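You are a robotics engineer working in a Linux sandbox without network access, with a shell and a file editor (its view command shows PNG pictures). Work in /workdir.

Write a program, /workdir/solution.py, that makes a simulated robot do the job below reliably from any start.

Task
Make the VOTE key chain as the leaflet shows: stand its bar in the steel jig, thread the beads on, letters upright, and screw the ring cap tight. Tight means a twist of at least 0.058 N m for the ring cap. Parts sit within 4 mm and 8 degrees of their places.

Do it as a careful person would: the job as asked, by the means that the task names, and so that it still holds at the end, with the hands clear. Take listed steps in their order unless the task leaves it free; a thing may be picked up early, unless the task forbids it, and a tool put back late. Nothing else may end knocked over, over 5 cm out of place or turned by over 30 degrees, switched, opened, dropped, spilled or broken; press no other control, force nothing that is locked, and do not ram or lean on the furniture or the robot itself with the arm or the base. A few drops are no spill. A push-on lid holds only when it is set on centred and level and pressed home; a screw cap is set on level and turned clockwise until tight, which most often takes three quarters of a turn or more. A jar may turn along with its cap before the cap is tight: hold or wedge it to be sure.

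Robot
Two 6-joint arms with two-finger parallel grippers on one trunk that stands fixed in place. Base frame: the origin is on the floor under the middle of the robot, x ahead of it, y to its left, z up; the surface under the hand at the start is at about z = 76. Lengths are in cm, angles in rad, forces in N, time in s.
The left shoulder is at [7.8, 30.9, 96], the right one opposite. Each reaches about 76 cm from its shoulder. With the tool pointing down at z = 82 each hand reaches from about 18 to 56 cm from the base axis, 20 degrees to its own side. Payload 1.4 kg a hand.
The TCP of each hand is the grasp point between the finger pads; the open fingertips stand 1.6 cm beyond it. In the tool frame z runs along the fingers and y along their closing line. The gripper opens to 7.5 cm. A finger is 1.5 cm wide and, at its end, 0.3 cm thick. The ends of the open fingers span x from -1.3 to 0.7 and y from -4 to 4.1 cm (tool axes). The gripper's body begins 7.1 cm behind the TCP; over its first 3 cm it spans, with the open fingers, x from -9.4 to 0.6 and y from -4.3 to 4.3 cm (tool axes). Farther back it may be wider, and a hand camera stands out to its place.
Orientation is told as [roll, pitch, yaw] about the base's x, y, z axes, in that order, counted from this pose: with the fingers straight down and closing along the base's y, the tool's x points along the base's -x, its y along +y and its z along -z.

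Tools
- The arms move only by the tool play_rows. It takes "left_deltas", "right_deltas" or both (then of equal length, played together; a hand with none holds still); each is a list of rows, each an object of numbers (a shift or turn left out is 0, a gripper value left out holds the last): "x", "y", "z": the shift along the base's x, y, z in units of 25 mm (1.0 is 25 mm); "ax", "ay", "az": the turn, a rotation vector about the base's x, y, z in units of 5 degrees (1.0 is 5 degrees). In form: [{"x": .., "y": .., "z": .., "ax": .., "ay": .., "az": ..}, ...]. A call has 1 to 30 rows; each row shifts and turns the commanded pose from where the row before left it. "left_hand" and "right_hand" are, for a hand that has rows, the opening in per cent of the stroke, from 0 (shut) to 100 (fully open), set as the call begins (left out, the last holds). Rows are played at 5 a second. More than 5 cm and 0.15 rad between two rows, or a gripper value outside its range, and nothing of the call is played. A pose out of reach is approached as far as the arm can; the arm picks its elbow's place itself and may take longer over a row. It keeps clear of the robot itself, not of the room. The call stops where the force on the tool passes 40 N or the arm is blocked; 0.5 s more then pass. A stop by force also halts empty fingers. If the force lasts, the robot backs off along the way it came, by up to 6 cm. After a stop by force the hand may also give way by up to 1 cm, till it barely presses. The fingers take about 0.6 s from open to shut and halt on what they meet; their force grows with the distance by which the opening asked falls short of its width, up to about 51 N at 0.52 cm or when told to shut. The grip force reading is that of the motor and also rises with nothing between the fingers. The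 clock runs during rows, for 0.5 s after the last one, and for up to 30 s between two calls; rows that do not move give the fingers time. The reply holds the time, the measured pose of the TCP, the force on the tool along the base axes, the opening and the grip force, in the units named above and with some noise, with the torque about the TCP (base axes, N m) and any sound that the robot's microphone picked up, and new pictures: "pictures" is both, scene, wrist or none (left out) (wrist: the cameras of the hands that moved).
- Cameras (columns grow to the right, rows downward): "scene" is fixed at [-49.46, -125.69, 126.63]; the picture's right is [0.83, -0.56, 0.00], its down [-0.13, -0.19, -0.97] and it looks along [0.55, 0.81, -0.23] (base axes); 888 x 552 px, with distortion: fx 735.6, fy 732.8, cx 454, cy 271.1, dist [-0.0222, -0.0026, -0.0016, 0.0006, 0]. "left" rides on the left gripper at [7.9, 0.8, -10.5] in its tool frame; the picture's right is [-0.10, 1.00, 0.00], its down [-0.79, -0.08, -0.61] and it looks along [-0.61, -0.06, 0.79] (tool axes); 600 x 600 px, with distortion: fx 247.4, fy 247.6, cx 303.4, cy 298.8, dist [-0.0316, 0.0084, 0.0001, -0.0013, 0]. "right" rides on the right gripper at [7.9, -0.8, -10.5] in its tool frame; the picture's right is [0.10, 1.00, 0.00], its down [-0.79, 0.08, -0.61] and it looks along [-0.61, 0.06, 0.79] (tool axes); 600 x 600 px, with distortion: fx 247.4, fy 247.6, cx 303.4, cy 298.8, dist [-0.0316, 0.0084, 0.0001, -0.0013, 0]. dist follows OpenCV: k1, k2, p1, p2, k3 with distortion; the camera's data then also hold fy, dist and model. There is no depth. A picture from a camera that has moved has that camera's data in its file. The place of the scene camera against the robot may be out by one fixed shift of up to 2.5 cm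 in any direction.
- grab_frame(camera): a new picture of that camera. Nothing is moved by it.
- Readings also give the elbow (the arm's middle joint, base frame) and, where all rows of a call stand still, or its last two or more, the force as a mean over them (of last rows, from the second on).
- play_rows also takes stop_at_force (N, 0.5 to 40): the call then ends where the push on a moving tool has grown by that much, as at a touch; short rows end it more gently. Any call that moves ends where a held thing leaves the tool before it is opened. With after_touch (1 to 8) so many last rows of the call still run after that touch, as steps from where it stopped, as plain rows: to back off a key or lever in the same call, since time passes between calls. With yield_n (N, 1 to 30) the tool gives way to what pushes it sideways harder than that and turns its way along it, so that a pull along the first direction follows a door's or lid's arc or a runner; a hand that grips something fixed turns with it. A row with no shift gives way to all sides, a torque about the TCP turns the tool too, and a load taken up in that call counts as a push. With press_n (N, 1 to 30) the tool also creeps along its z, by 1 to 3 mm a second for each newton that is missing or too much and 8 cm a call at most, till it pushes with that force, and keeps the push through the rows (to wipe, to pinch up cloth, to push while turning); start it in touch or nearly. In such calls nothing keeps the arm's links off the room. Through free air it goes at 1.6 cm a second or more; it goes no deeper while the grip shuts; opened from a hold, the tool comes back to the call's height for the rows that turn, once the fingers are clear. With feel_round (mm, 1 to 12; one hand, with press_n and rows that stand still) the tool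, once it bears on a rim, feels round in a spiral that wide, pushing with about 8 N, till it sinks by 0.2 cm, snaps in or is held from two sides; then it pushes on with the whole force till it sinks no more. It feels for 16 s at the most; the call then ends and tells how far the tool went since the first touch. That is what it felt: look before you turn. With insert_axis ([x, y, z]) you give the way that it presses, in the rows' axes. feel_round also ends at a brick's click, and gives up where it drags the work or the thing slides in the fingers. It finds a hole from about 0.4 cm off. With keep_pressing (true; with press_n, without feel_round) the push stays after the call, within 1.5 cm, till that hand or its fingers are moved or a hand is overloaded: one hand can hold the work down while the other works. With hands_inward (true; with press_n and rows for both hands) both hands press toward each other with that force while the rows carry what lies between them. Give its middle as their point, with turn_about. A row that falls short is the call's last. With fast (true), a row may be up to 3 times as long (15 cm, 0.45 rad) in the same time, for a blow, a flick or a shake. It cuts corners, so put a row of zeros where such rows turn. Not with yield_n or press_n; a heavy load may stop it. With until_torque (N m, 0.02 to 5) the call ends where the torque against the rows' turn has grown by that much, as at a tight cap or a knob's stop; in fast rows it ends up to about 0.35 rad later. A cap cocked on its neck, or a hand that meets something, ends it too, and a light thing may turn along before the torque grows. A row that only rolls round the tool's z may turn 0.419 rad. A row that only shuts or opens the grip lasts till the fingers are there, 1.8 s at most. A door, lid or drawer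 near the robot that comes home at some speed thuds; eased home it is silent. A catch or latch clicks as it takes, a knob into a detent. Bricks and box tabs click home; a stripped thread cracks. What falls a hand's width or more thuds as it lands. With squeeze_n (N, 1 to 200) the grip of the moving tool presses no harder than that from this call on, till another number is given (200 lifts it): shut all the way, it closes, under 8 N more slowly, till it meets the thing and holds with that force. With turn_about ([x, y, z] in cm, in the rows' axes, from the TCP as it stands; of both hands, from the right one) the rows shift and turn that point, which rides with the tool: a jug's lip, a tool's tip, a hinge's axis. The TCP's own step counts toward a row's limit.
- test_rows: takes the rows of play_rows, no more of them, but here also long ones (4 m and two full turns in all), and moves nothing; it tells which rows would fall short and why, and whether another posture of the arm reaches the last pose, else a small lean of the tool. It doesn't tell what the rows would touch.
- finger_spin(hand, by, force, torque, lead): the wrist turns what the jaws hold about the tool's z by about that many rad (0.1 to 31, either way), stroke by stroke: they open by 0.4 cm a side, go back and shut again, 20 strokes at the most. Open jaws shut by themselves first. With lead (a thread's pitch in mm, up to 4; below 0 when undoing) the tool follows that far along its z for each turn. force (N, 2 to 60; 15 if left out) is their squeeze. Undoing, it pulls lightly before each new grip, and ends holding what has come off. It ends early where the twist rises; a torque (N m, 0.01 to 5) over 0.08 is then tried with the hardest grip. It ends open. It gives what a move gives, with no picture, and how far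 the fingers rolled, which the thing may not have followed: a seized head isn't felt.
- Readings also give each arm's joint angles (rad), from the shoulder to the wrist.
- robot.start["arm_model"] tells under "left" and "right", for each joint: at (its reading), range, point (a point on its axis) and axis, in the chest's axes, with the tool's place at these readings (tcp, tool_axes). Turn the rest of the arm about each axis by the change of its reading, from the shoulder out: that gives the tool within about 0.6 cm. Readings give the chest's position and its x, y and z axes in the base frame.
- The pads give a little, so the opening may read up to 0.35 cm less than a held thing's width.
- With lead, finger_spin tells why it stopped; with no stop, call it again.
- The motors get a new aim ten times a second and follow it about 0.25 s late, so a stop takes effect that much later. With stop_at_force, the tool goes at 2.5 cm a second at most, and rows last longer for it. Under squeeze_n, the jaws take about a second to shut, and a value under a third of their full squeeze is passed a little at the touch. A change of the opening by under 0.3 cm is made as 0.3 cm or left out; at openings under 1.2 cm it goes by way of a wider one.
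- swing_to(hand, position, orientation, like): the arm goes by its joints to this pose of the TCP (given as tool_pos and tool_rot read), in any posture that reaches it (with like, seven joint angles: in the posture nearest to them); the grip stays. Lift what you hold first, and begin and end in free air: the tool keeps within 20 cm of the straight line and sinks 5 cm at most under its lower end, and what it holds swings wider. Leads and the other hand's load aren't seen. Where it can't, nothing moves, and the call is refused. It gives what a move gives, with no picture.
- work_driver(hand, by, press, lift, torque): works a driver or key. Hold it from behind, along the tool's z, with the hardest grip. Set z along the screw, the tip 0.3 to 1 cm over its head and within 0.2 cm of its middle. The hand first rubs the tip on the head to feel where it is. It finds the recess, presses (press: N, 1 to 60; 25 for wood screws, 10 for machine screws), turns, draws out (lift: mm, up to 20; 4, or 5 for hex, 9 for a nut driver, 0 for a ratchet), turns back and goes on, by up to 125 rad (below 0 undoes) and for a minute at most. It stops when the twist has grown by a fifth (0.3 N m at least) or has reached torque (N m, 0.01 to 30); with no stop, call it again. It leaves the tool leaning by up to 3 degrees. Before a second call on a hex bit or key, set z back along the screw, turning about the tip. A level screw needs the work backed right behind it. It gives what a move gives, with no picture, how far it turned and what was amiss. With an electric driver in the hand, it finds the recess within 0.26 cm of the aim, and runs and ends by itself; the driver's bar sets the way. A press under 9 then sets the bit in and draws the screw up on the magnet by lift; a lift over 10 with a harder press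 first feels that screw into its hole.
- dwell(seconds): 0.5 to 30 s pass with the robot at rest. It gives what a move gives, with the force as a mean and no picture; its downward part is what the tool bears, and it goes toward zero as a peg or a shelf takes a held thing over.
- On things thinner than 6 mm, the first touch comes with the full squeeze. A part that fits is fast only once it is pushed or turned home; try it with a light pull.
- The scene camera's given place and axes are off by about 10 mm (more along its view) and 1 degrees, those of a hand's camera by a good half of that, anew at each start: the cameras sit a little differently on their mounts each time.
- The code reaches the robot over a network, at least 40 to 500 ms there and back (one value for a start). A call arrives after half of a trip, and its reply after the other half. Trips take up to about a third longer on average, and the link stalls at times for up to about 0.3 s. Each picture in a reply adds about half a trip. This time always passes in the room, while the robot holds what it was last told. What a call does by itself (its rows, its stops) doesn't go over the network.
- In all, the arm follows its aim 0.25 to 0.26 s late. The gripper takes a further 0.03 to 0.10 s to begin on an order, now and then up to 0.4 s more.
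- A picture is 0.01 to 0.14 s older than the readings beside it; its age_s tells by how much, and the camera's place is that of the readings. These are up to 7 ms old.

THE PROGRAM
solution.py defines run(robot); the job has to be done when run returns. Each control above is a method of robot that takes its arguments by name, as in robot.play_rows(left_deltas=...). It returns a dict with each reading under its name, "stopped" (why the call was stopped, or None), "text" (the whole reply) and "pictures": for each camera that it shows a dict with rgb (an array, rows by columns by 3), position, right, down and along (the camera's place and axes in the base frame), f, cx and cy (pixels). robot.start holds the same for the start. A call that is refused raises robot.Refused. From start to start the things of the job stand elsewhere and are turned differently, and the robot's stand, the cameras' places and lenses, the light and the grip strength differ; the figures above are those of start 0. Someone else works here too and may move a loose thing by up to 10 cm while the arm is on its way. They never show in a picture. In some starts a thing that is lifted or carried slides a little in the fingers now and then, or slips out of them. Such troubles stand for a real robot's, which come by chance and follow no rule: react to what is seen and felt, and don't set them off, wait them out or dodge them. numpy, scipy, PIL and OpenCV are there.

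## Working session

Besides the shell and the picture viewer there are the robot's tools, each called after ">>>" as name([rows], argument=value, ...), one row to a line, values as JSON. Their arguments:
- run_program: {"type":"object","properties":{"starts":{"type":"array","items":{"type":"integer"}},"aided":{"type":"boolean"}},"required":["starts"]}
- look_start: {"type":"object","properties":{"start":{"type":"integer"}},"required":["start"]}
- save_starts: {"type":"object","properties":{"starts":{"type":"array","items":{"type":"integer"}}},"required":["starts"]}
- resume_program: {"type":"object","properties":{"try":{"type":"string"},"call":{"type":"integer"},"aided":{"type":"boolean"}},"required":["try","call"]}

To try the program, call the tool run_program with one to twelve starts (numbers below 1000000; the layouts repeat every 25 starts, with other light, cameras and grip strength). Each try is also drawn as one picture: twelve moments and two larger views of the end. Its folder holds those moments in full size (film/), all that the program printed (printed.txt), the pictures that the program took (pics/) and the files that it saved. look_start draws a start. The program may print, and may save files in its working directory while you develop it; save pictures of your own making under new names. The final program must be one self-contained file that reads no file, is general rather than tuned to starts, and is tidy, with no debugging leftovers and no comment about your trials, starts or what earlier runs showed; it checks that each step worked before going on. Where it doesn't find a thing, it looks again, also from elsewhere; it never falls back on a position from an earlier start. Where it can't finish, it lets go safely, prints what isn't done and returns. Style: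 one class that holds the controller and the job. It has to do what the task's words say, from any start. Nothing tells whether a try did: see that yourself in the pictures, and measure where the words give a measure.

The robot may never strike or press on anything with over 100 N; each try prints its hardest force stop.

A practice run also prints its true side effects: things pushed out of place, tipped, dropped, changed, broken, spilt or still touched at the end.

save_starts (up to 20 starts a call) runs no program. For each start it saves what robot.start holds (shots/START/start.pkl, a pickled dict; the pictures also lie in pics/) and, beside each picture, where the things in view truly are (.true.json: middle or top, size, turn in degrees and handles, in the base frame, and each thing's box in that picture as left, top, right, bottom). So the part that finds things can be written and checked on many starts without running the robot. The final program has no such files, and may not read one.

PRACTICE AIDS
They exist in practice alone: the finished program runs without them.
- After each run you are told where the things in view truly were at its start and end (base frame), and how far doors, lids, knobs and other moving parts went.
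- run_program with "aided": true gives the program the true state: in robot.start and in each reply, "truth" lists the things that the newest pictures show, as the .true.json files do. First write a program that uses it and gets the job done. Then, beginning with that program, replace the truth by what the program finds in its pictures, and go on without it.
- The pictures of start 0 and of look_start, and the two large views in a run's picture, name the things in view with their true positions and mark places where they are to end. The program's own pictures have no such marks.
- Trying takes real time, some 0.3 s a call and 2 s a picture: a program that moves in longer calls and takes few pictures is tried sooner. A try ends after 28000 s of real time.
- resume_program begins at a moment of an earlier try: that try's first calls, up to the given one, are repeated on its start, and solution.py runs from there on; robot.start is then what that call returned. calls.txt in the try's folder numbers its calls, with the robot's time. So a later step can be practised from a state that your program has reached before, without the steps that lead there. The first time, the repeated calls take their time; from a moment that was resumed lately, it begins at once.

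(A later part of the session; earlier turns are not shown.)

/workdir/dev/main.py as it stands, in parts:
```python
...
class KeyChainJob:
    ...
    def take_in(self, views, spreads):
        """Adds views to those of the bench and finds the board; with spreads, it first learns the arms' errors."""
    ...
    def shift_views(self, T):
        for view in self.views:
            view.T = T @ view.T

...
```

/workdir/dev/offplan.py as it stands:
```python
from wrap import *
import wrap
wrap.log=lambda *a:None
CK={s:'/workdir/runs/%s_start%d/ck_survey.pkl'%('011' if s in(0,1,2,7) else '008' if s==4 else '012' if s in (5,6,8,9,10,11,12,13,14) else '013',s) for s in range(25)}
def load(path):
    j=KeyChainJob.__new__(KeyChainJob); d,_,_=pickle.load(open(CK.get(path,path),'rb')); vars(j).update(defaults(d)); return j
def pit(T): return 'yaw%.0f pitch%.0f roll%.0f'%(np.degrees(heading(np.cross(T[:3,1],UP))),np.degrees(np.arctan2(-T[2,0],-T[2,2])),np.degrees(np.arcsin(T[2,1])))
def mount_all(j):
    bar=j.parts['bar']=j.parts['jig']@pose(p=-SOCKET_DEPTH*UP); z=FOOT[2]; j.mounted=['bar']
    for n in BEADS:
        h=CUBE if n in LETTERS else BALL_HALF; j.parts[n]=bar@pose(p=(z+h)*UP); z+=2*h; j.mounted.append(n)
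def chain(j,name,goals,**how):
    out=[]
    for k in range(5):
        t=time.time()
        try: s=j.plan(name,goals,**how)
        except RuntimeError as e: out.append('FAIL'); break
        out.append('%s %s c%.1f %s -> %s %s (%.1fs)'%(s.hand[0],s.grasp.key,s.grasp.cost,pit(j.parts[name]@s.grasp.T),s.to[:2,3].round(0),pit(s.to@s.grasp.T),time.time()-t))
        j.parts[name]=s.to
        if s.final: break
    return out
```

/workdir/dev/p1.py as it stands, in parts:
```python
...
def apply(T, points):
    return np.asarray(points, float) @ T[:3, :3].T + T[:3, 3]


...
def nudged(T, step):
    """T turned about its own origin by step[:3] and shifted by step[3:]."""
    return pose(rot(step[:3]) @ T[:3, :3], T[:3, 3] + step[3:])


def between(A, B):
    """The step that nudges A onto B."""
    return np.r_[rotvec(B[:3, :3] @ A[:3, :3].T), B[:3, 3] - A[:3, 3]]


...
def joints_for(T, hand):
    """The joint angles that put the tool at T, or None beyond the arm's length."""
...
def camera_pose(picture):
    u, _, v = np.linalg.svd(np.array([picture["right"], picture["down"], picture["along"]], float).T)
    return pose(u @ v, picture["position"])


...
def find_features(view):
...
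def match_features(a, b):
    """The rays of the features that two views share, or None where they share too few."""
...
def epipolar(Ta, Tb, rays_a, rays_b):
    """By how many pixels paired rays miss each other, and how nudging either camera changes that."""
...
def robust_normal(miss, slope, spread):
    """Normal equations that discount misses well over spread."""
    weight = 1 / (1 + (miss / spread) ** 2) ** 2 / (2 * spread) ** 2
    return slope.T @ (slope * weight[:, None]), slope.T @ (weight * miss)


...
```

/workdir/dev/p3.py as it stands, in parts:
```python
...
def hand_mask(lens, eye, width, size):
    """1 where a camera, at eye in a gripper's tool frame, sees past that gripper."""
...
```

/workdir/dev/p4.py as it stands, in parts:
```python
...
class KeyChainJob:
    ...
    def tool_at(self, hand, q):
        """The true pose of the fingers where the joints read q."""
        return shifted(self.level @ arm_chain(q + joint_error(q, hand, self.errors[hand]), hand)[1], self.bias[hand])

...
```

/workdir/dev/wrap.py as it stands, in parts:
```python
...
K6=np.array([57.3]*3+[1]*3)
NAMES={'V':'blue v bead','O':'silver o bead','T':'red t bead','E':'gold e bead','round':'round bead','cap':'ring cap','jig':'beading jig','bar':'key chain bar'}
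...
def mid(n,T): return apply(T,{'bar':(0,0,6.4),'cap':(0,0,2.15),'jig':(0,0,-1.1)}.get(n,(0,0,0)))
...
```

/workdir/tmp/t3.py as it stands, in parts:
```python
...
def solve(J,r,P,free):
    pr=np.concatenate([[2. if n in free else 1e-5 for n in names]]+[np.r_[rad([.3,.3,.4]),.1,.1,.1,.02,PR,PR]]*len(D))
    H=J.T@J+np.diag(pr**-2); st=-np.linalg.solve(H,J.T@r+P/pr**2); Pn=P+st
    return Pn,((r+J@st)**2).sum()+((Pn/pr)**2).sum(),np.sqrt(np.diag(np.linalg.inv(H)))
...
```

View /workdir/tmp/a.jpg

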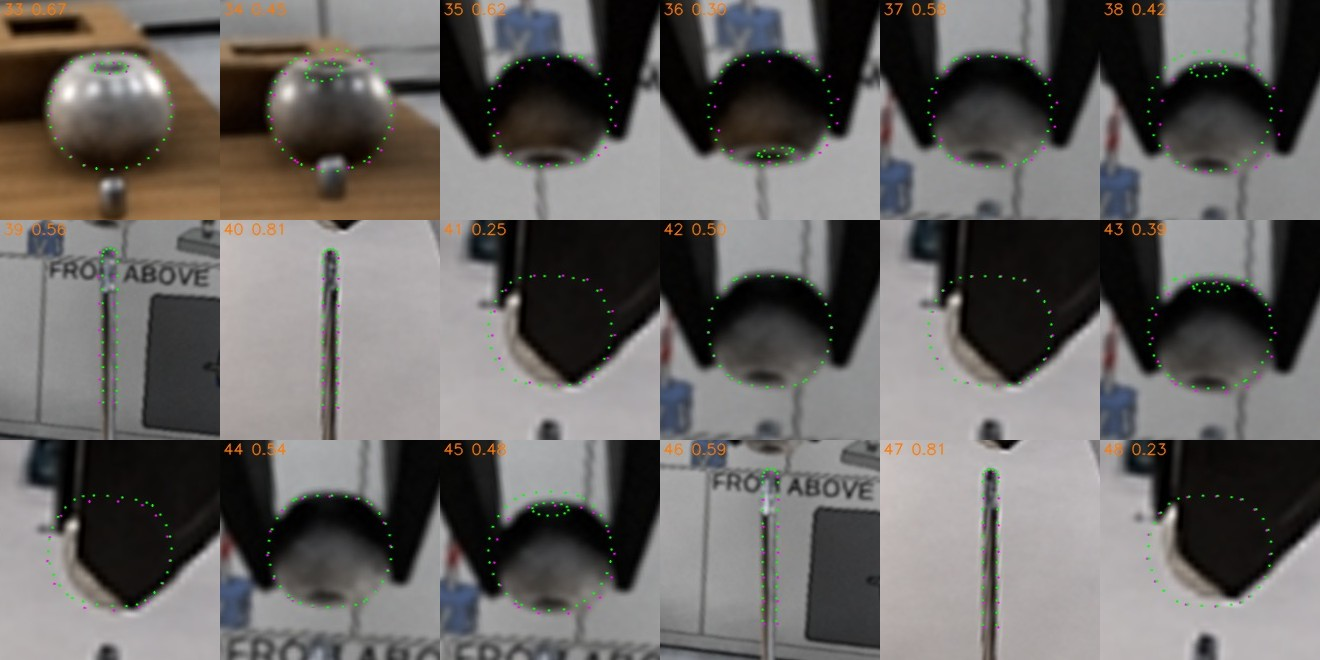

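```bash
cd /workdir; cat > dev/lg.sh <<'EOF'
# lg.sh RUN : outline of a log
grep -v 'snap\|misplacement\|see_load\|> play\|fit ov\|sight_load\|withdraw\|CHECKP\|let_go\|confirm\|post_obs\|park\|take_hold\|leave\|identify\|look_for\|take_in\|map_bench\|scan\|close_views\| plan \|fetch\|check_seated' /workdir/runs/$1/log.txt | sed 's/ c *[0-9.]*  */ /; s/| bar\[.*//; s/ z\[[^]]*\]//g; s/opening=//; s/  */ /g' | cut -c1-${2:-150}
EOF
bash dev/lg.sh 019_start13 | grep -v 'truth bar' | head -120
```

```text
 0 0.0 survey
 64 105.7 ERR mm jig [0 0 0] bar [ 0 0 -1] first round [0 0 0] E [0 0 1] cap [1 0 0] last round [0 1 0] O [0 1 0] V [0 0 1] T [0 0 1]
 64 105.7 stand_bar
 64 105.7 pick bar right {key=(shaft,29,2) 2.00 cost=0.00}
 73 146.1 feed right [[ 46.31 -10.37 78.2 ]] [[ 46.31 -10.37 76.8 ]] {} 1.40 0.90 0.07
 89 168.5 TRUTH jig[46.9 -8.8 77.1] y106.0 t0 err[0.5 0.2 0. ] dyaw-1 tilt0 
 89 168.5 thread first round
 89 168.5 pick first round right {key=(waist,31) 3.00 cost=0.00}
 92 193.9 truth first round[46.8 24.4 77.5] y169.0 t0 err[0.4 0.5 0.1] dyaw-40 tilt0 
 95 196.3 recover
 96 199.1 survey
 179 373.6 ERR mm bar [ 2 -2 0] jig [ 2 -2 0] first round [0 0 1] E [ 1 -2 1] cap [2 0 0] V [0 0 2] T [ 1 -1 1] last round [ 0 -1 0] O [-2 -1 1]
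 179 373.6 thread first round
 179 373.6 pick first round left {key=(waist,27) 3.00 cost=0.00}
 181 393.9 truth first round[46.8 24.4 77.5] y169.0 t0 err[-0.5 -0.7 0.7] dyaw-41 tilt0 
 184 396.3 truth first round[46.8 24.4 77.5] y169.0 t0 err[-0.4 -0.8 0.2] dyaw-41 tilt0 
 188 401.8 truth first round[46.9 24.4 80.1] y170.0 t0 err[-0.5 -2.6 0.5] dyaw-41 tilt9 
 188 401.8 put_down left [[38. -5. 76.7]]
 192 411.6 truth first round[38.2 -3.8 78.4] y-77.0 t9 err[ 2.4 -1.9 0.6] dyaw-41 tilt1 
 195 417.5 find_again first round
 201 426.0 pick first round right {key=(waist,30) 3.00 cost=0.00}
 204 451.8 truth first round[38.1 -3.7 76.7] y-77.0 t0 err[ 1.8 -2. 0.4] dyaw-24 tilt0 
 207 454.3 truth first round[38.1 -3.7 76.7] y-77.0 t0 err[ 3. -2.5 -0.1] dyaw-24 tilt0 
 212 462.0 truth first round[38.4 -3.7 79.3] y-78.0 t0 err[ 2.5 -2.6 1.6] dyaw-23 tilt5 
 212 462.0 feed right [[ 46.35 -10.41 90.3 ]] [[ 46.35 -10.41 80.15]] {} 1.10 0.60 0.10
 216 471.2 truth first round[46.4 -8.9 90.8] y-51.0 t5 err[ 5.2 -0.4 0.7] dyaw-22 tilt0 
 217 471.2 truth first round[46.4 -8.9 90.8] y-51.0 t5 err[ 4.3 0.3 -0.2] dyaw-22 tilt0 
 219 473.7 truth first round[46.5 -9. 91. ] y-51.0 t6 err[ 5. 0.6 -0.4] dyaw-23 tilt0 
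 220 473.7 truth first round[46.5 -9. 91. ] y-51.0 t6 err[ 4.7 0.4 -0.4] dyaw-23 tilt1 
 222 476.2 truth first round[46.7 -9. 91.1] y-51.0 t5 err[ 4.2 -0.5 -0.7] dyaw-23 tilt0 
 226 482.4 truth first round[46.6 -9.2 91.1] y-52.0 t5 err[ 4.3 1.4 -0.8] dyaw-22 tilt0 
 227 482.4 truth first round[46.6 -9.2 91.1] y-52.0 t5 err[ 4.5 0.4 -0.4] dyaw-21 tilt0 
 229 484.9 truth first round[46.6 -9.2 90.8] y-52.0 t5 err[4.2 1.4 0.8] dyaw-21 tilt0 
 230 484.9 truth first round[46.6 -9.2 90.8] y-52.0 t5 err[ 3.7 -0.4 1.2] dyaw-21 tilt0 
 232 487.4 truth first round[46.8 -8.9 91. ] y-52.0 t5 err[ 3.6 -0. 0.8] dyaw-21 tilt0 
 233 487.4 truth first round[46.8 -8.9 91. ] y-52.0 t5 err[3.9 0.5 0.8] dyaw-21 tilt1 
 235 489.7 truth first round[46.5 -9. 90.8] y-52.0 t4 err[ 4.9 -1.3 0.9] dyaw-21 tilt0 
 236 489.7 truth first round[46.5 -9. 90.8] y-52.0 t4 err[4.9 0.1 0.3] dyaw-21 tilt0 
 239 496.1 truth first round[46.6 -9.1 91. ] y-53.0 t5 err[4.6 1.1 0. ] dyaw-21 tilt1 
 240 496.1 truth first round[46.6 -9.1 91. ] y-53.0 t5 err[ 4.7 -0.3 0.2] dyaw-20 tilt0 
 242 498.4 truth first round[46.7 -9. 91.2] y-53.0 t5 err[ 4.2 0.3 -0.3] dyaw-21 tilt0 
 245 503.9 !! RuntimeError("the first round won't go into place") @ thread>feed
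 245 503.9 recover
 245 503.9 survey
 340 691.7 ERR mm bar [ 0 -1 0] first round [ 3 -1 -7] jig [ 0 -1 0] E [1 0 1] cap [ 1 -1 0] T [1 1 1] O [0 0 0] V [ 1 -1 0] last round [1 2 0]
 340 691.7 thread first round
 340 691.7 feed right [[ 46.34 -10.53 90.3 ]] [[ 46.34 -10.53 80.15]] {} 1.10 0.60 0.10
 344 718.5 truth first round[46.3 -9.4 91. ] y-57.0 t5 err[ 4.2 3.2 -0.4] dyaw-18 tilt1 
 347 721.0 truth first round[46.4 -9.2 91.1] y-57.0 t6 err[4.8 1.7 0. ] dyaw-18 tilt0 
 348 721.0 truth first round[46.4 -9.2 91.1] y-57.0 t6 err[ 4. -0.1 0.3] dyaw-18 tilt1 
 350 723.3 truth first round[46.6 -9.1 90.9] y-57.0 t7 err[3.6 0.9 0.1] dyaw-18 tilt0 
 351 723.3 truth first round[46.6 -9.1 90.9] y-57.0 t7 err[ 2.9 -0.1 0.3] dyaw-18 tilt0 
 353 725.8 truth first round[46.5 -8.9 91. ] y-57.0 t7 err[ 2.8 0.6 -0.1] dyaw-17 tilt0 
 354 725.8 truth first round[46.5 -8.9 91. ] y-57.0 t7 err[ 1.5 -0.2 0.8] dyaw-17 tilt1 
 358 733.8 truth first round[46.6 -8.8 91. ] y-57.0 t8 err[ 3.4 -2.1 1.1] dyaw-18 tilt0 
 359 733.8 truth first round[46.6 -8.8 91. ] y-57.0 t8 err[ 1.7 -0.7 1.5] dyaw-18 tilt1 
 361 736.1 truth first round[46.8 -8.8 90.8] y-57.0 t7 err[ 1.1 -0.2 1.2] dyaw-18 tilt0 
 362 736.1 truth first round[46.8 -8.8 90.8] y-57.0 t7 err[-0.4 -0.2 1.3] dyaw-18 tilt1 
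 364 738.6 truth first round[46.9 -8.9 90.7] y-57.0 t7 err[-0.4 -0.5 2.1] dyaw-18 tilt1 
 365 738.6 truth first round[46.9 -8.9 90.7] y-57.0 t7 err[ 0.8 -0.4 1.6] dyaw-18 tilt1 
 368 745.0 truth first round[46.8 -9. 90.9] y-57.0 t7 err[ 0.7 -0.1 1.3] dyaw-18 tilt1 
 369 745.0 truth first round[46.8 -9. 90.9] y-57.0 t7 err[-0.3 -0.9 1.8] dyaw-18 tilt1 
 371 747.4 truth first round[46.9 -9. 90.8] y-57.0 t7 err[-0.5 1.2 1.6] dyaw-18 tilt1 
 372 747.4 truth first round[46.9 -9. 90.8] y-57.0 t7 err[ 1.9 -0.3 1.5] dyaw-18 tilt1 
 374 749.9 truth first round[46.7 -8.8 90.8] y-57.0 t7 err[ 1.9 -1.1 1.7] dyaw-18 tilt0 
 375 749.9 truth first round[46.7 -8.8 90.8] y-57.0 t7 err[ 1.3 -0.4 1. ] dyaw-18 tilt1 
 377 752.5 truth first round[46.7 -8.8 91. ] y-57.0 t8 err[ 2.5 -1.8 1. ] dyaw-18 tilt1 
 378 752.5 truth first round[46.7 -8.8 91. ] y-57.0 t8 err[1.4 0.5 1.5] dyaw-18 tilt1 
 381 759.5 !! RuntimeError("the first round won't go into place") @ thread>feed
 381 759.5 recover
 381 759.5 survey
 464 928.7 ERR mm bar [ 0 -1 0] first round [-2 2 -7] jig [ 0 -1 0] E [0 0 1] cap [ 0 -1 1] V [2 1 1] T [1 1 1] O [0 1 1] last round [1 1 1]
 464 928.7 thread first round
 464 928.7 feed right [[ 46.34 -10.45 90.3 ]] [[ 46.34 -10.45 80.15]] {} 1.10 0.60 0.10
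 468 956.5 truth first round[46.3 -9.3 91.1] y-58.0 t8 err[ 4.7 3.6 -0.3] dyaw-16 tilt1 
 469 956.5 truth first round[46.3 -9.3 91.1] y-58.0 t8 err[2.7 1.3 0.7] dyaw-16 tilt2 
 471 958.8 truth first round[46.5 -9. 91. ] y-58.0 t7 err[2.4 1.4 0.3] dyaw-16 tilt0 
 472 958.8 truth first round[46.5 -9. 91. ] y-58.0 t7 err[1.4 1. 0.5] dyaw-16 tilt1 
 474 961.1 truth first round[46.6 -8.8 90.9] y-58.0 t7 err[ 3. -1.2 0.9] dyaw-16 tilt1 
 475 961.1 truth first round[46.6 -8.8 90.9] y-58.0 t7 err[1.8 0.9 0.5] dyaw-16 tilt0 
 477 963.6 truth first round[46.7 -9.1 90.8] y-59.0 t7 err[1.6 0.7 0.6] dyaw-16 tilt1 
 478 963.6 truth first round[46.7 -9.1 90.8] y-59.0 t7 err[1.6 0.5 0.5] dyaw-15 tilt1 
 482 971.8 truth first round[46.8 -9.2 90.9] y-59.0 t6 err[1.4 2.1 0.8] dyaw-16 tilt0 
 483 971.8 truth first round[46.8 -9.2 90.9] y-59.0 t6 err[3.3 1.4 1. ] dyaw-16 tilt0 
 485 974.4 truth first round[46.6 -9. 91. ] y-59.0 t7 err[3.1 1.8 0.5] dyaw-16 tilt1 
 486 974.4 truth first round[46.6 -9. 91. ] y-59.0 t7 err[ 2.5 0.4 -0.2] dyaw-15 tilt1 
 489 980.8 truth first round[46.5 -8.9 91.1] y-59.0 t7 err[ 3.3 0.1 -0.5] dyaw-15 tilt2 
 490 980.8 truth first round[46.5 -8.9 91.1] y-59.0 t7 err[ 4.1 1.4 -0.1] dyaw-15 tilt2 
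 492 983.1 truth first round[46.5 -8.9 90.9] y-59.0 t6 err[ 3.3 0.1 -0.2] dyaw-16 tilt1 
 493 983.1 truth first round[46.5 -8.9 90.9] y-59.0 t6 err[3. 0.3 0. ] dyaw-16 tilt1 
 495 988.5 !! RuntimeError("the first round won't go into place") @ thread>feed
 495 988.5 recover
 495 988.5 survey
 579 1162.3 ERR mm bar [0 0 0] first round [ -2 -1 -11] jig [0 0 0] O [2 1 0] E [ 0 -1 1] V [2 1 1] T [1 1 1] cap [ 1 -1 1] last round [1 2 0]
 579 1162.3 thread first round
 579 1162.3 feed right [[ 46.32 -10.42 90.3 ]] [[ 46.32 -10.42 80.15]] {} 1.10 0.60 0.10
 583 1189.6 truth first round[46.1 -9.2 91.2] y-59.0 t7 err[ 6. 3.2 -0.7] dyaw-15 tilt1 
 586 1191.9 truth first round[46.2 -9.1 91.1] y-60.0 t7 err[ 6.2 2. -0.9] dyaw-14 tilt0 
 587 1191.9 truth first round[46.2 -9.1 91.1] y-60.0 t7 err[2.9 1. 0.9] dyaw-14 tilt1 
 589 1194.2 truth first round[46.6 -8.8 91. ] y-60.0 t7 err[ 3.7 -0.4 0.8] dyaw-14 tilt1 
 590 1194.2 truth first round[46.6 -8.8 91. ] y-60.0 t7 err[2.5 1. 0.8] dyaw-14 tilt1 
 592 1196.5 truth first round[46.5 -9. 90.8] y-60.0 t7 err[3. 0.4 1. ] dyaw-14 tilt1 
 593 1196.5 truth first round[46.5 -9. 90.8] y-60.0 t7 err[3.1 1.2 0.8] dyaw-14 tilt1 
 596 1203.0 truth first round[46.6 -9.1 91. ] y-61.0 t8 err[2.4 1.5 0.1] dyaw-14 tilt1 
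 597 1203.0 truth first round[46.6 -9.1 91. ] y-61.0 t8 err[2.6 0.3 0.4] dyaw-14 tilt1 
 599 1205.5 truth first round[46.6 -8.9 90.7] y-61.0 t7 err[2.1 1.2 1.4] dyaw-14 tilt1 
 600 1205.5 truth first round[46.6 -8.9 90.7] y-61.0 t7 err[2.8 0.5 1.2] dyaw-14 tilt1 
 603 1211.9 truth first round[46.5 -8.9 91. ] y-60.0 t8 err[ 3.5 -0.5 0.8] dyaw-14 tilt0 
 604 1211.9 truth first round[46.5 -8.9 91. ] y-60.0 t8 err[3. 0.7 1. ] dyaw-14 tilt1 
 606 1217.4 !! RuntimeError("the first round won't go into place") @ thread>feed
 606 1217.4 recover
 606 1217.4 survey
 683 1377.9 ERR mm bar [ 0 -1 0] first round [ 0 -2 -9] jig [ 0 -1 0] cap [ 1 -1 0] E [ 0 -1 1] O [2 1 0] V [1 0 1] T [1 0 1] last round [1 1 0]
 683 1377.9 thread first round
 683 1377.9 feed right [[ 46.34 -10.48 90.3 ]] [[ 46.34 -10.48 80.15]] {} 1.10 0.60 0.10
 687 1407.5 truth first round[46. -9.4 91.2] y-60.0 t8 err[ 6.1 3.3 -1.5] dyaw-13 tilt1 
 688 1407.5 truth first round[46. -9.4 91.2] y-60.0 t8 err[ 2.3 0.4 -0.4] dyaw-12 tilt2 
 690 1410.1 truth first round[46.4 -8.9 91. ] y-61.0 t7 err[ 3.8 -1.8 0.4] dyaw-12 tilt0 
 691 1410.1 truth first round[46.4 -8.9 91. ] y-61.0 t7 err[ 1.8 -0.2 1. ] dyaw-12 tilt1 
 693 1412.4 truth first round[46.8 -8.9 91. ] y-61.0 t7 err[0.6 0.1 0.5] dyaw-12 tilt1 
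```

```bash
cd /workdir
ls runs/019_start13/pics | head -12; ls runs/019_start13/pics | wc -l; cat runs/019_start13/pics/$(ls runs/019_start13/pics | grep json | sed -n 8p); head -8 runs/019_start13/calls.txt | cut -c1-200; ls runs/019_start13 | grep -v '^ov\|^v0'; for r in 2 5; do bash dev/lg.sh 019_start$r | grep -v 'truth ' | cut -c1-120 | head -48; done
```

```text
000_left.json
000_left.png
000_right.json
000_right.png
000_scene.json
000_scene.png
002_right.json
002_right.png
003_left.json
003_left.png
006_right.json
006_right.png
956
{"position": [32.73, -29.78, 104.27], "right": [0.2421, 0.9703, -0.0007], "down": [0.7293, -0.1815, 0.6598], "along": [0.64, -0.1602, -0.7515], "f": 247.4, "cx": 303.4, "cy": 298.8, "fy": 247.6, "dist": [-0.0316, 0.0084, 0.0001, -0.0013, 0], "model": "radial", "age_s": 0.042}1 2.5 s play_rows
2 2.6 s grab_frame
3 2.8 s grab_frame
4 5.6 s play_rows
5 5.7 s grab_frame
6 5.9 s grab_frame
7 9.0 s play_rows
8 9.2 s grab_frame
calls.txt
ck_stand_bar1_89.pkl
ck_survey0_64.pkl
ck_survey1_179.pkl
ck_survey1_340.pkl
ck_survey1_464.pkl
ck_survey1_579.pkl
ck_survey1_683.pkl
ck_survey3_851.pkl
ck_survey3_943.pkl
ck_thread2_703.pkl
ck_thread3_741.pkl
film
film.png
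log.txt
pics
printed.txt
solution.py
 0 0.0 survey
 64 129.1 ERR mm jig [1 0 0] bar [ 0 -1 0] first round [0 0 1] T [0 1 1] cap [0 1 1] V [0 0 1] E [0 0 1] last round [1 0
 64 129.1 stand_bar
 64 129.1 pick bar right {key=(shaft,28,1) 2.00 cost=0.00}
 73 174.5 feed right [[ 48.96 -17.75 78.2 ]] [[ 48.96 -17.75 76.8 ]] {} 1.40 0.90 0.07
 93 208.3 TRUTH jig[ 48.2 -18.1 77.1] y-167.0 t0 err[ 0.6 -0.4 0. ] dyaw-0 tilt0 
 93 208.3 thread first round
 93 208.3 pick first round right {key=(waist,30) 3.00 cost=0.00}
 103 247.6 feed right [[ 48.96 -17.75 90.3 ]] [[ 48.96 -17.75 80.15]] {} 1.10 0.60 0.10
 137 307.3 !! RuntimeError("the first round won't go into place") @ thread>feed
 137 307.3 recover
 137 307.3 survey
 234 541.1 ERR mm bar [-1 -1 0] first round [ 0 -1 -9] jig [-1 -1 0] T [-1 0 1] V [-1 0 1] O [0 0 1] cap [-3 0 2] E [-2 
 234 541.1 thread first round
 234 541.1 feed right [[ 48.98 -17.7 90.3 ]] [[ 48.98 -17.7 80.15]] {} 1.10 0.60 0.10
 269 625.7 recover
 269 625.7 survey
 414 975.4 ERR mm bar [ 0 -2 0] jig [ 0 -2 0] T [0 1 1] V [0 0 1] E [0 1 1] O [0 1 1] first round [ 0 -2 1] cap [ 1 -1 0
 414 975.4 thread first round
 414 975.4 pick first round right {key=(waist,28) 2.40 cost=0.50}
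 423 1021.0 feed right [[ 49.01 -17.88 90.3 ]] [[ 49.01 -17.88 81.65]] {} 1.10 0.60 0.10
 455 1089.2 recover
 455 1089.2 survey
 609 1471.0 ERR mm bar [-1 -2 0] jig [-1 -2 0] first round [-2 -3 1] T [-1 1 1] V [-1 0 1] E [-1 1 2] O [-1 1 1] cap [-1
 609 1471.0 thread first round
 609 1471.0 pick first round right {key=(waist,29) 2.40 cost=0.50}
 618 1516.3 feed right [[ 49.06 -17.88 90.3 ]] [[ 49.06 -17.88 81.65]] {} 1.10 0.60 0.10
 658 1596.5 TRUTH jig[ 48.2 -18.1 77.1] y-167.0 t0 err[-0.7 -2.2 0. ] dyaw-1 tilt0 
 658 1596.5 thread E
 658 1596.5 pick E right {key=(letters,29) 2.90 cost=0.00}
 667 1612.3 feed right [[ 49.06 -17.88 90.45]] [[ 49.06 -17.88 81.7 ]] {} 1.10 0.60 0.10
 687 1648.9 TRUTH jig[ 48.2 -18.1 77.1] y-167.0 t0 err[-0.7 -2.2 0. ] dyaw-1 tilt0 
 687 1648.9 square_up E
 705 1688.2 TRUTH jig[ 48.2 -18.1 77.1] y-167.0 t0 err[-0.7 -2.2 0. ] dyaw-1 tilt0 
 705 1688.2 thread T
 705 1688.2 pick T right {key=(letters,22) 2.90 cost=0.00}
 715 1707.7 feed right [[ 49.06 -17.88 90.45]] [[ 49.06 -17.88 83.4 ]] {} 1.10 0.60 0.10
 715 1707.7 !! RuntimeError('no free way for the right hand') @ thread>feed>travel
 715 1707.7 recover
 715 1707.7 survey
 859 2040.2 ERR mm bar [-2 -1 0] first round [-2 -1 0] T [-5 1 0] E [-2 -1 0] jig [-2 -1 0] V [-1 2 2] cap [-3 1 0] O [0
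 859 2040.2 thread T
 859 2040.2 feed right [[ 48.98 -17.87 90.45]] [[ 48.98 -17.87 83.4 ]] {} 1.10 0.60 0.10
 859 2040.2 !! RuntimeError('no free way for the right hand') @ thread>feed>travel
 859 2040.2 recover
 859 2040.2 survey
 993 2373.1 ERR mm bar [-1 -2 0] first round [-1 -2 0] T [-5 0 0] E [-1 -2 0] jig [-1 -2 0] V [-1 0 1] O [0 0 1] cap [-4
 993 2373.1 thread T
 0 0.0 survey
 64 97.3 ERR mm jig [0 0 0] bar [0 0 0] first round [0 0 1] last round [0 1 0] E [1 1 0] O [0 1 1] cap [0 0 0] V [0 0 1]
 64 97.3 stand_bar
 64 97.3 pick bar right {key=(shaft,28,3) 2.00 cost=0.00}
 73 138.5 feed right [[ 44.24 -13.25 78.2 ]] [[ 44.24 -13.25 76.8 ]] {} 1.40 0.90 0.07
 92 160.9 TRUTH jig[ 44.6 -14.7 77.1] y44.0 t0 err[-0. 0. 0.] dyaw-0 tilt0 
 92 160.9 thread first round
 92 160.9 pick first round right {key=(waist,30) 3.00 cost=0.00}
 103 193.3 feed right [[ 44.24 -13.25 90.3 ]] [[ 44.24 -13.25 80.15]] {} 1.10 0.60 0.10
 117 216.5 TRUTH jig[ 44.6 -14.7 77.1] y44.0 t0 err[-0. 0. 0.] dyaw-0 tilt0 
 117 216.5 thread E
 117 216.5 pick E left {key=(letters,29) 2.90 cost=0.00}
 126 232.1 put_down left [[ 38. -10. 76.85]]
 133 245.6 find_again E
 139 253.1 pick E right {key=(letters,30) 2.90 cost=0.00}
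 150 272.5 feed right [[ 44.24 -13.25 90.45]] [[ 44.24 -13.25 81.7 ]] {} 1.10 0.60 0.10
 170 299.4 TRUTH jig[ 44.6 -14.7 77.1] y44.0 t0 err[-0. 0. 0.] dyaw-0 tilt0 
 170 299.4 square_up E
 187 343.9 TRUTH jig[ 44.6 -14.7 77.1] y44.0 t0 err[-0. 0. 0.] dyaw-0 tilt0 
 187 343.9 thread T
 187 343.9 pick T right {key=(letters,29) 2.50 cost=0.80}
 197 357.0 feed right [[ 44.24 -13.25 90.45]] [[ 44.24 -13.25 83.4 ]] {} 1.10 0.60 0.10
 217 383.6 TRUTH jig[ 44.6 -14.7 77.1] y44.0 t0 err[-0. 0. 0.] dyaw-0 tilt0 
 217 383.6 square_up T
 217 383.6 TRUTH jig[ 44.6 -14.7 77.1] y44.0 t0 err[-0. 0. 0.] dyaw-0 tilt0 
 217 383.6 thread O
 217 383.6 pick O right {key=(letters,21) 2.90 cost=0.00}
 227 401.2 feed right [[ 44.24 -13.25 90.45]] [[ 44.24 -13.25 85.1 ]] {} 1.10 0.60 0.10
 237 417.3 recover
 238 419.9 survey
 340 618.2 ERR mm bar [-2 1 0] first round [-2 1 0] O [ 11 -1 -14] T [-2 2 0] E [-2 1 0] jig [-2 1 0] cap [1 1 0] V [0 0
 340 618.2 thread O
 340 618.2 feed right [[ 44.14 -13.21 90.45]] [[ 44.14 -13.21 85.1 ]] {} 1.10 0.60 0.10
 385 665.9 !! RuntimeError("the O won't go into place") @ thread>feed
 385 665.9 recover
 385 665.9 survey
 529 921.7 ERR mm bar [ 0 -1 0] first round [ 0 -1 0] O [-11 1 -11] T [0 0 0] E [ 0 -1 0] jig [ 0 -1 0] cap [ 2 -1 0] V 
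 529 921.7 thread O
 529 921.7 feed right [[ 44.24 -13.37 90.45]] [[ 44.24 -13.37 85.1 ]] {} 1.10 0.60 0.10
 579 1008.1 recover
 579 1008.1 survey
 736 1298.1 ERR mm bar [-1 -1 0] first round [-1 -1 0] T [-1 -1 0] E [-1 -1 0] jig [-1 -1 0] V [0 1 1] cap [0 1 0] last 
 736 1298.1 thread O
 736 1298.1 recover
 736 1298.1 survey
 881 1570.5 ERR mm bar [-1 0 0] first round [-1 0 0] T [-1 0 0] E [-1 0 0] jig [-1 0 0] cap [-1 1 1] V [ 1 -1 2] last ro
 881 1570.5 thread O
 881 1570.5 recover
```

```bash
cd /workdir/dev; cat > replay.py <<'EOF'
# rebuilds a run's first survey from its pictures (cached in tmp/map_RUN.pkl) and loads its dumped views
from offplan import *
import json,wrap as W
def pic(run,name):
    f='/workdir/runs/%s/pics/%s'%(run,name); d=json.load(open(f+'.json')); d['rgb']=cv2.imread(f+'.png')[:,:,::-1].copy(); return d
def rebuild(run):
    c='/workdir/tmp/map_%s.pkl'%run
    if os.path.exists(c):
        j=KeyChainJob.__new__(KeyChainJob); vars(j).update(pickle.load(open(c,'rb'))); return j
    ck=glob.glob('/workdir/runs/%s/ck_survey0_*.pkl'%run)[0]; j=load(ck); n=int(ck.split('_')[-1][:-4]); old=j.board; G=j.G
    views=[]
    for f in sorted(glob.glob('/workdir/runs/%s/pics/*.json'%run)):
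        name=os.path.basename(f)[:-5]; k,h=name.split('_')[:2]
        if 0<int(k)<=n+1 and h in HANDS:
            p=pic(run,name); q=joints_for(camera_pose(p)@inv(j.mount[h]),h)
            views.append(Record(hand=h,rgb=p['rgb'],lens=j.lens[h],q=q,mount=j.mount[h],T=j.tool_at(h,q)@j.eye(h),clear=hand_mask(j.lens[h],j.eye(h),7.5,j.size)))
    j.high,j.views,j.pairs=views[:14],[],[]
    j.take_in(views,(4,3,2,1.5,1,0.7,0.5,0.5))
    D=old@inv(j.board); j.level=D@j.level; j.shift_views(D); j.board=old
    pickle.dump(vars(j),open(c,'wb')); return j
def dumps(run):
    for f in sorted(glob.glob('/workdir/runs/%s/v0*.pkl'%run)):
        d=pickle.load(open(f,'rb')); v=Record(**d['view']); v.rgb=cv2.imdecode(v.rgb,1); v.clear=cv2.imdecode(v.clear,0); d['view']=v; d['call']=int(f[-8:-4]); yield Record(**d)
def truth_of(d,name,T):
    ts=[t for t in d.truth if t['name']==NAMES[name.split()[-1]]]
    return min(ts,key=lambda t:norm(mid(name,T)-apply(d.G,t['centre'])),default=None)
EOF
cat > /tmp/t.py <<'EOF'
from replay import *
def locate(j,view,spreads=(8,5,3,2,1.2,0.8,0.5,0.5)):
    view.features=find_features(view); T0=view.T
    pairs=[(k.T,*s) for k in j.views if (s:=match_features(view,k))]
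    T=T0; noise=np.r_[rad([0.3]*3),[0.25]*3]
    for sp in spreads:
        H,g=np.diag(noise**-2),between(T0,T)/noise**2
        for K,a,b in pairs:
            m,sl=epipolar(T,K,a,b); bl,pu=robust_normal(m,sl[:,:6],sp); H+=bl; g+=pu
        T=nudged(T,-np.linalg.solve(H,g))
    m=np.concatenate([epipolar(T,K,a,b)[0] for K,a,b in pairs]+[[9]])
    return T,len(pairs),(abs(m)<0.7).sum(),len(m),np.sqrt(np.diag(np.linalg.inv(H)))
run=sys.argv[1]; j=rebuild(run)
for d in dumps(run):
    if d.call>int(sys.argv[2]): break
    v=d.view; t=time.time(); T0=v.T=j.tool_at(v.hand,v.q)@j.eye(v.hand); T,n,inl,tot,sd=locate(j,v); e=inv(j.eye(v.hand))
    s=''; l=d.load[v.hand]
    if l is not None and (tt:=truth_of(d,l.name,d.tools[v.hand]@l.T)):
        c=apply(d.G,tt['centre']); s='%s inhand model %s loc %s'%(l.name,apply(inv(T0@e),c)*10,apply(inv(T@e),c)*10)
    print(d.call,v.hand[0],'z%.0f'%T[2,3],n,inl,tot,'d',(between(T0@e,T@e)*K6*[1,1,1,10,10,10]).round(1),'sd',(sd[3:]*10).round(1),s)
EOF
../py /tmp/t.py 019_start13 245
```

```text
66 r z96 28 668 1287 d [ 0.  -0.1  0.  -0.5  1.1  0.8] sd [0.4 0.4 0.4] 
69 r z90 27 491 949 d [0.  0.  0.  0.4 1.  0.2] sd [0.3 0.3 0.3] 
73 r z91 27 543 1011 d [-0.   0.1 -0.   1.1 -0.  -1.4] sd [0.4 0.3 0.3] bar inhand model [ 3.8  -0.54 11.86] loc [ 3.68  0.   10.18]
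77 r z90 14 74 206 d [-0.1 -0.1 -0.1  0.8 -0.5  0.6] sd [1.  1.1 1. ] bar inhand model [ 1.56 -0.97 10.53] loc [ 2.16 -0.07 10.86]
78 l z86 27 336 771 d [-0.  -0.1 -0.1 -0.5 -0.4 -0.1] sd [0.8 0.6 0.8] 
80 r z90 9 45 135 d [-0.1 -0.1 -0.2  1.6 -1.5  0.2] sd [1.3 1.4 1.1] bar inhand model [ 2.08 -2.02 10.54] loc [ 2.3   0.19 10.64]
81 l z86 24 334 730 d [ 0.  -0.  -0.1 -0.3 -0.3  0. ] sd [0.8 0.6 0.8] 
83 r z90 9 53 138 d [-0.  -0.2 -0.1  1.7 -1.   0.4] sd [1.2 1.4 1.2] bar inhand model [ 2.54 -2.05 10.19] loc [ 3.24 -0.11 10.15]
84 l z86 27 308 748 d [ 0.  -0.  -0.2 -0.3 -0.1 -0. ] sd [0.8 0.7 0.9] 
88 r z88 8 109 174 d [-0.1 -0.   0.   0.  -0.4 -0.2] sd [1.3 1.4 2. ] 
89 l z86 26 356 801 d [ 0.  -0.1 -0.1 -0.4 -0.2 -0.3] sd [0.7 0.6 0.9] 
92 r z83 26 278 705 d [-0.   0.1  0.1 -0.4  0.2  0.3] sd [0.5 0.4 0.6] 
95 r z81 24 201 535 d [ 0.1  0.   0.1 -0.3  1.1 -0.1] sd [0.7 0.4 0.6] 
181 l z90 27 54 489 d [ 0.  -0.1  0.1  0.6  0.1  0.1] sd [0.8 0.7 0.7] 
184 l z88 18 22 307 d [-0.  -0.   0.   0.6 -0.3 -0.2] sd [1.4 1.2 1.6] 
188 l z88 18 31 317 d [-0.  -0.1  0.  -0.2 -0.2  0.6] sd [1.1 0.9 1. ] first round inhand model [ 4.15 -0.19 12.04] loc [ 4.61 -0.1  12.51]
192 l z88 25 418 708 d [-0.   0.1 -0.1  0.  -0.2 -0.1] sd [1.  0.8 0.4] first round inhand model [ 2.42  2.83 12.96] loc [ 2.44  3.06 12.9 ]
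197 l z85 25 472 847 d [ 0.   0.1 -0.  -0.3  0.4 -1.4] sd [0.6 0.8 0.6] 
199 l z85 27 190 601 d [ 0.1 -0.1 -0.  -0.8 -0.4 -1.4] sd [1.  0.4 0.5] 
201 l z85 12 140 307 d [ 0.1 -0.  -0.  -0.3  0.3 -0.2] sd [1.9 2.3 2. ] 
204 r z85 23 336 577 d [ 0.1  0.   0.   0.6  0.4 -0.2] sd [1.  1.1 1.1] 
207 r z82 22 223 430 d [ 0.   0.  -0.   0.5  0.1 -0.2] sd [1.3 1.2 1. ] 
212 r z83 22 312 544 d [ 0.   0.1 -0.   0.8  0.3 -0.4] sd [1.1 1.2 1.2] first round inhand model [ 5.45  2.36 12.82] loc [ 5.65  1.93 12.08]
216 r z95 29 415 781 d [ 0.  -0.1  0.  -0.4  0.9  0.8] sd [0.6 0.6 0.6] first round inhand model [ 5.55  2.79 11.52] loc [ 5.97  1.84 12.2 ]
217 l z97 28 222 804 d [ 0.1 -0.1  0.  -0.5 -0.  -0.3] sd [0.7 0.5 0.6] 
219 r z96 27 436 778 d [ 0.  -0.1  0.1 -0.5  0.9  0.7] sd [0.6 0.6 0.6] first round inhand model [ 5.99  2.56 11.1 ] loc [ 6.23  1.56 11.78]
220 l z97 26 220 759 d [ 0.1 -0.1  0.  -0.5  0.1 -0.3] sd [0.7 0.5 0.5] 
222 r z96 26 418 756 d [ 0.  -0.   0.1 -0.4  1.3  0.9] sd [0.6 0.6 0.6] first round inhand model [ 5.02  3.41 11.32] loc [ 5.54  2.05 12.05]
223 l z97 27 219 762 d [ 0.1 -0.1  0.  -0.4 -0.1 -0.5] sd [0.6 0.5 0.4] 
226 r z96 28 396 765 d [ 0.  -0.  -0.   0.1 -0.3  1.1] sd [0.6 0.6 0.5] first round inhand model [ 4.97  1.81 10.77] loc [ 5.71  2.11 11.59]
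227 l z97 27 233 794 d [ 0.1 -0.1 -0.  -0.3  0.1 -0.5] sd [0.6 0.5 0.5] 
229 r z95 25 402 698 d [ 0.  -0.  -0.2  0.6 -1.   0.8] sd [0.6 0.6 0.6] first round inhand model [ 5.72  0.81 11.59] loc [ 6.55  1.93 11.95]
230 l z97 26 242 795 d [ 0.1 -0.1  0.  -0.2  0.1 -0.4] sd [0.6 0.5 0.5] 
232 r z96 27 414 732 d [ 0.   0.  -0.1  0.7 -0.9  1. ] sd [0.6 0.5 0.5] first round inhand model [ 4.87  0.34 12.11] loc [ 5.92  1.38 12.57]
233 l z97 28 231 762 d [ 0.  -0.1 -0.  -0.2  0.  -0.5] sd [0.6 0.5 0.5] 
235 r z95 26 365 683 d [-0.  -0.   0.  -0.3  0.5  0.4] sd [0.6 0.6 0.7] first round inhand model [ 5.47  2.3  11.35] loc [ 5.6   1.71 11.77]
236 l z97 28 235 762 d [ 0.  -0.1  0.  -0.3  0.1 -0.5] sd [0.6 0.5 0.5] 
239 r z96 23 321 609 d [ 0.  -0.1 -0.1 -0.2 -0.3  0.9] sd [0.4 0.6 0.7] first round inhand model [ 5.14  1.32 11.38] loc [ 5.55  1.56 12.16]
240 l z97 28 220 774 d [ 0.  -0.1  0.  -0.2  0.  -0.4] sd [0.7 0.5 0.5] 
242 r z96 28 370 736 d [ 0.1 -0.  -0.2  0.7 -1.2  0.8] sd [0.6 0.6 0.6] first round inhand model [ 4.67  0.37 11.15] loc [ 5.49  1.72 11.43]
243 l z97 28 218 809 d [ 0.1 -0.1  0.  -0.1  0.1 -0.3] sd [0.6 0.5 0.4] 
```

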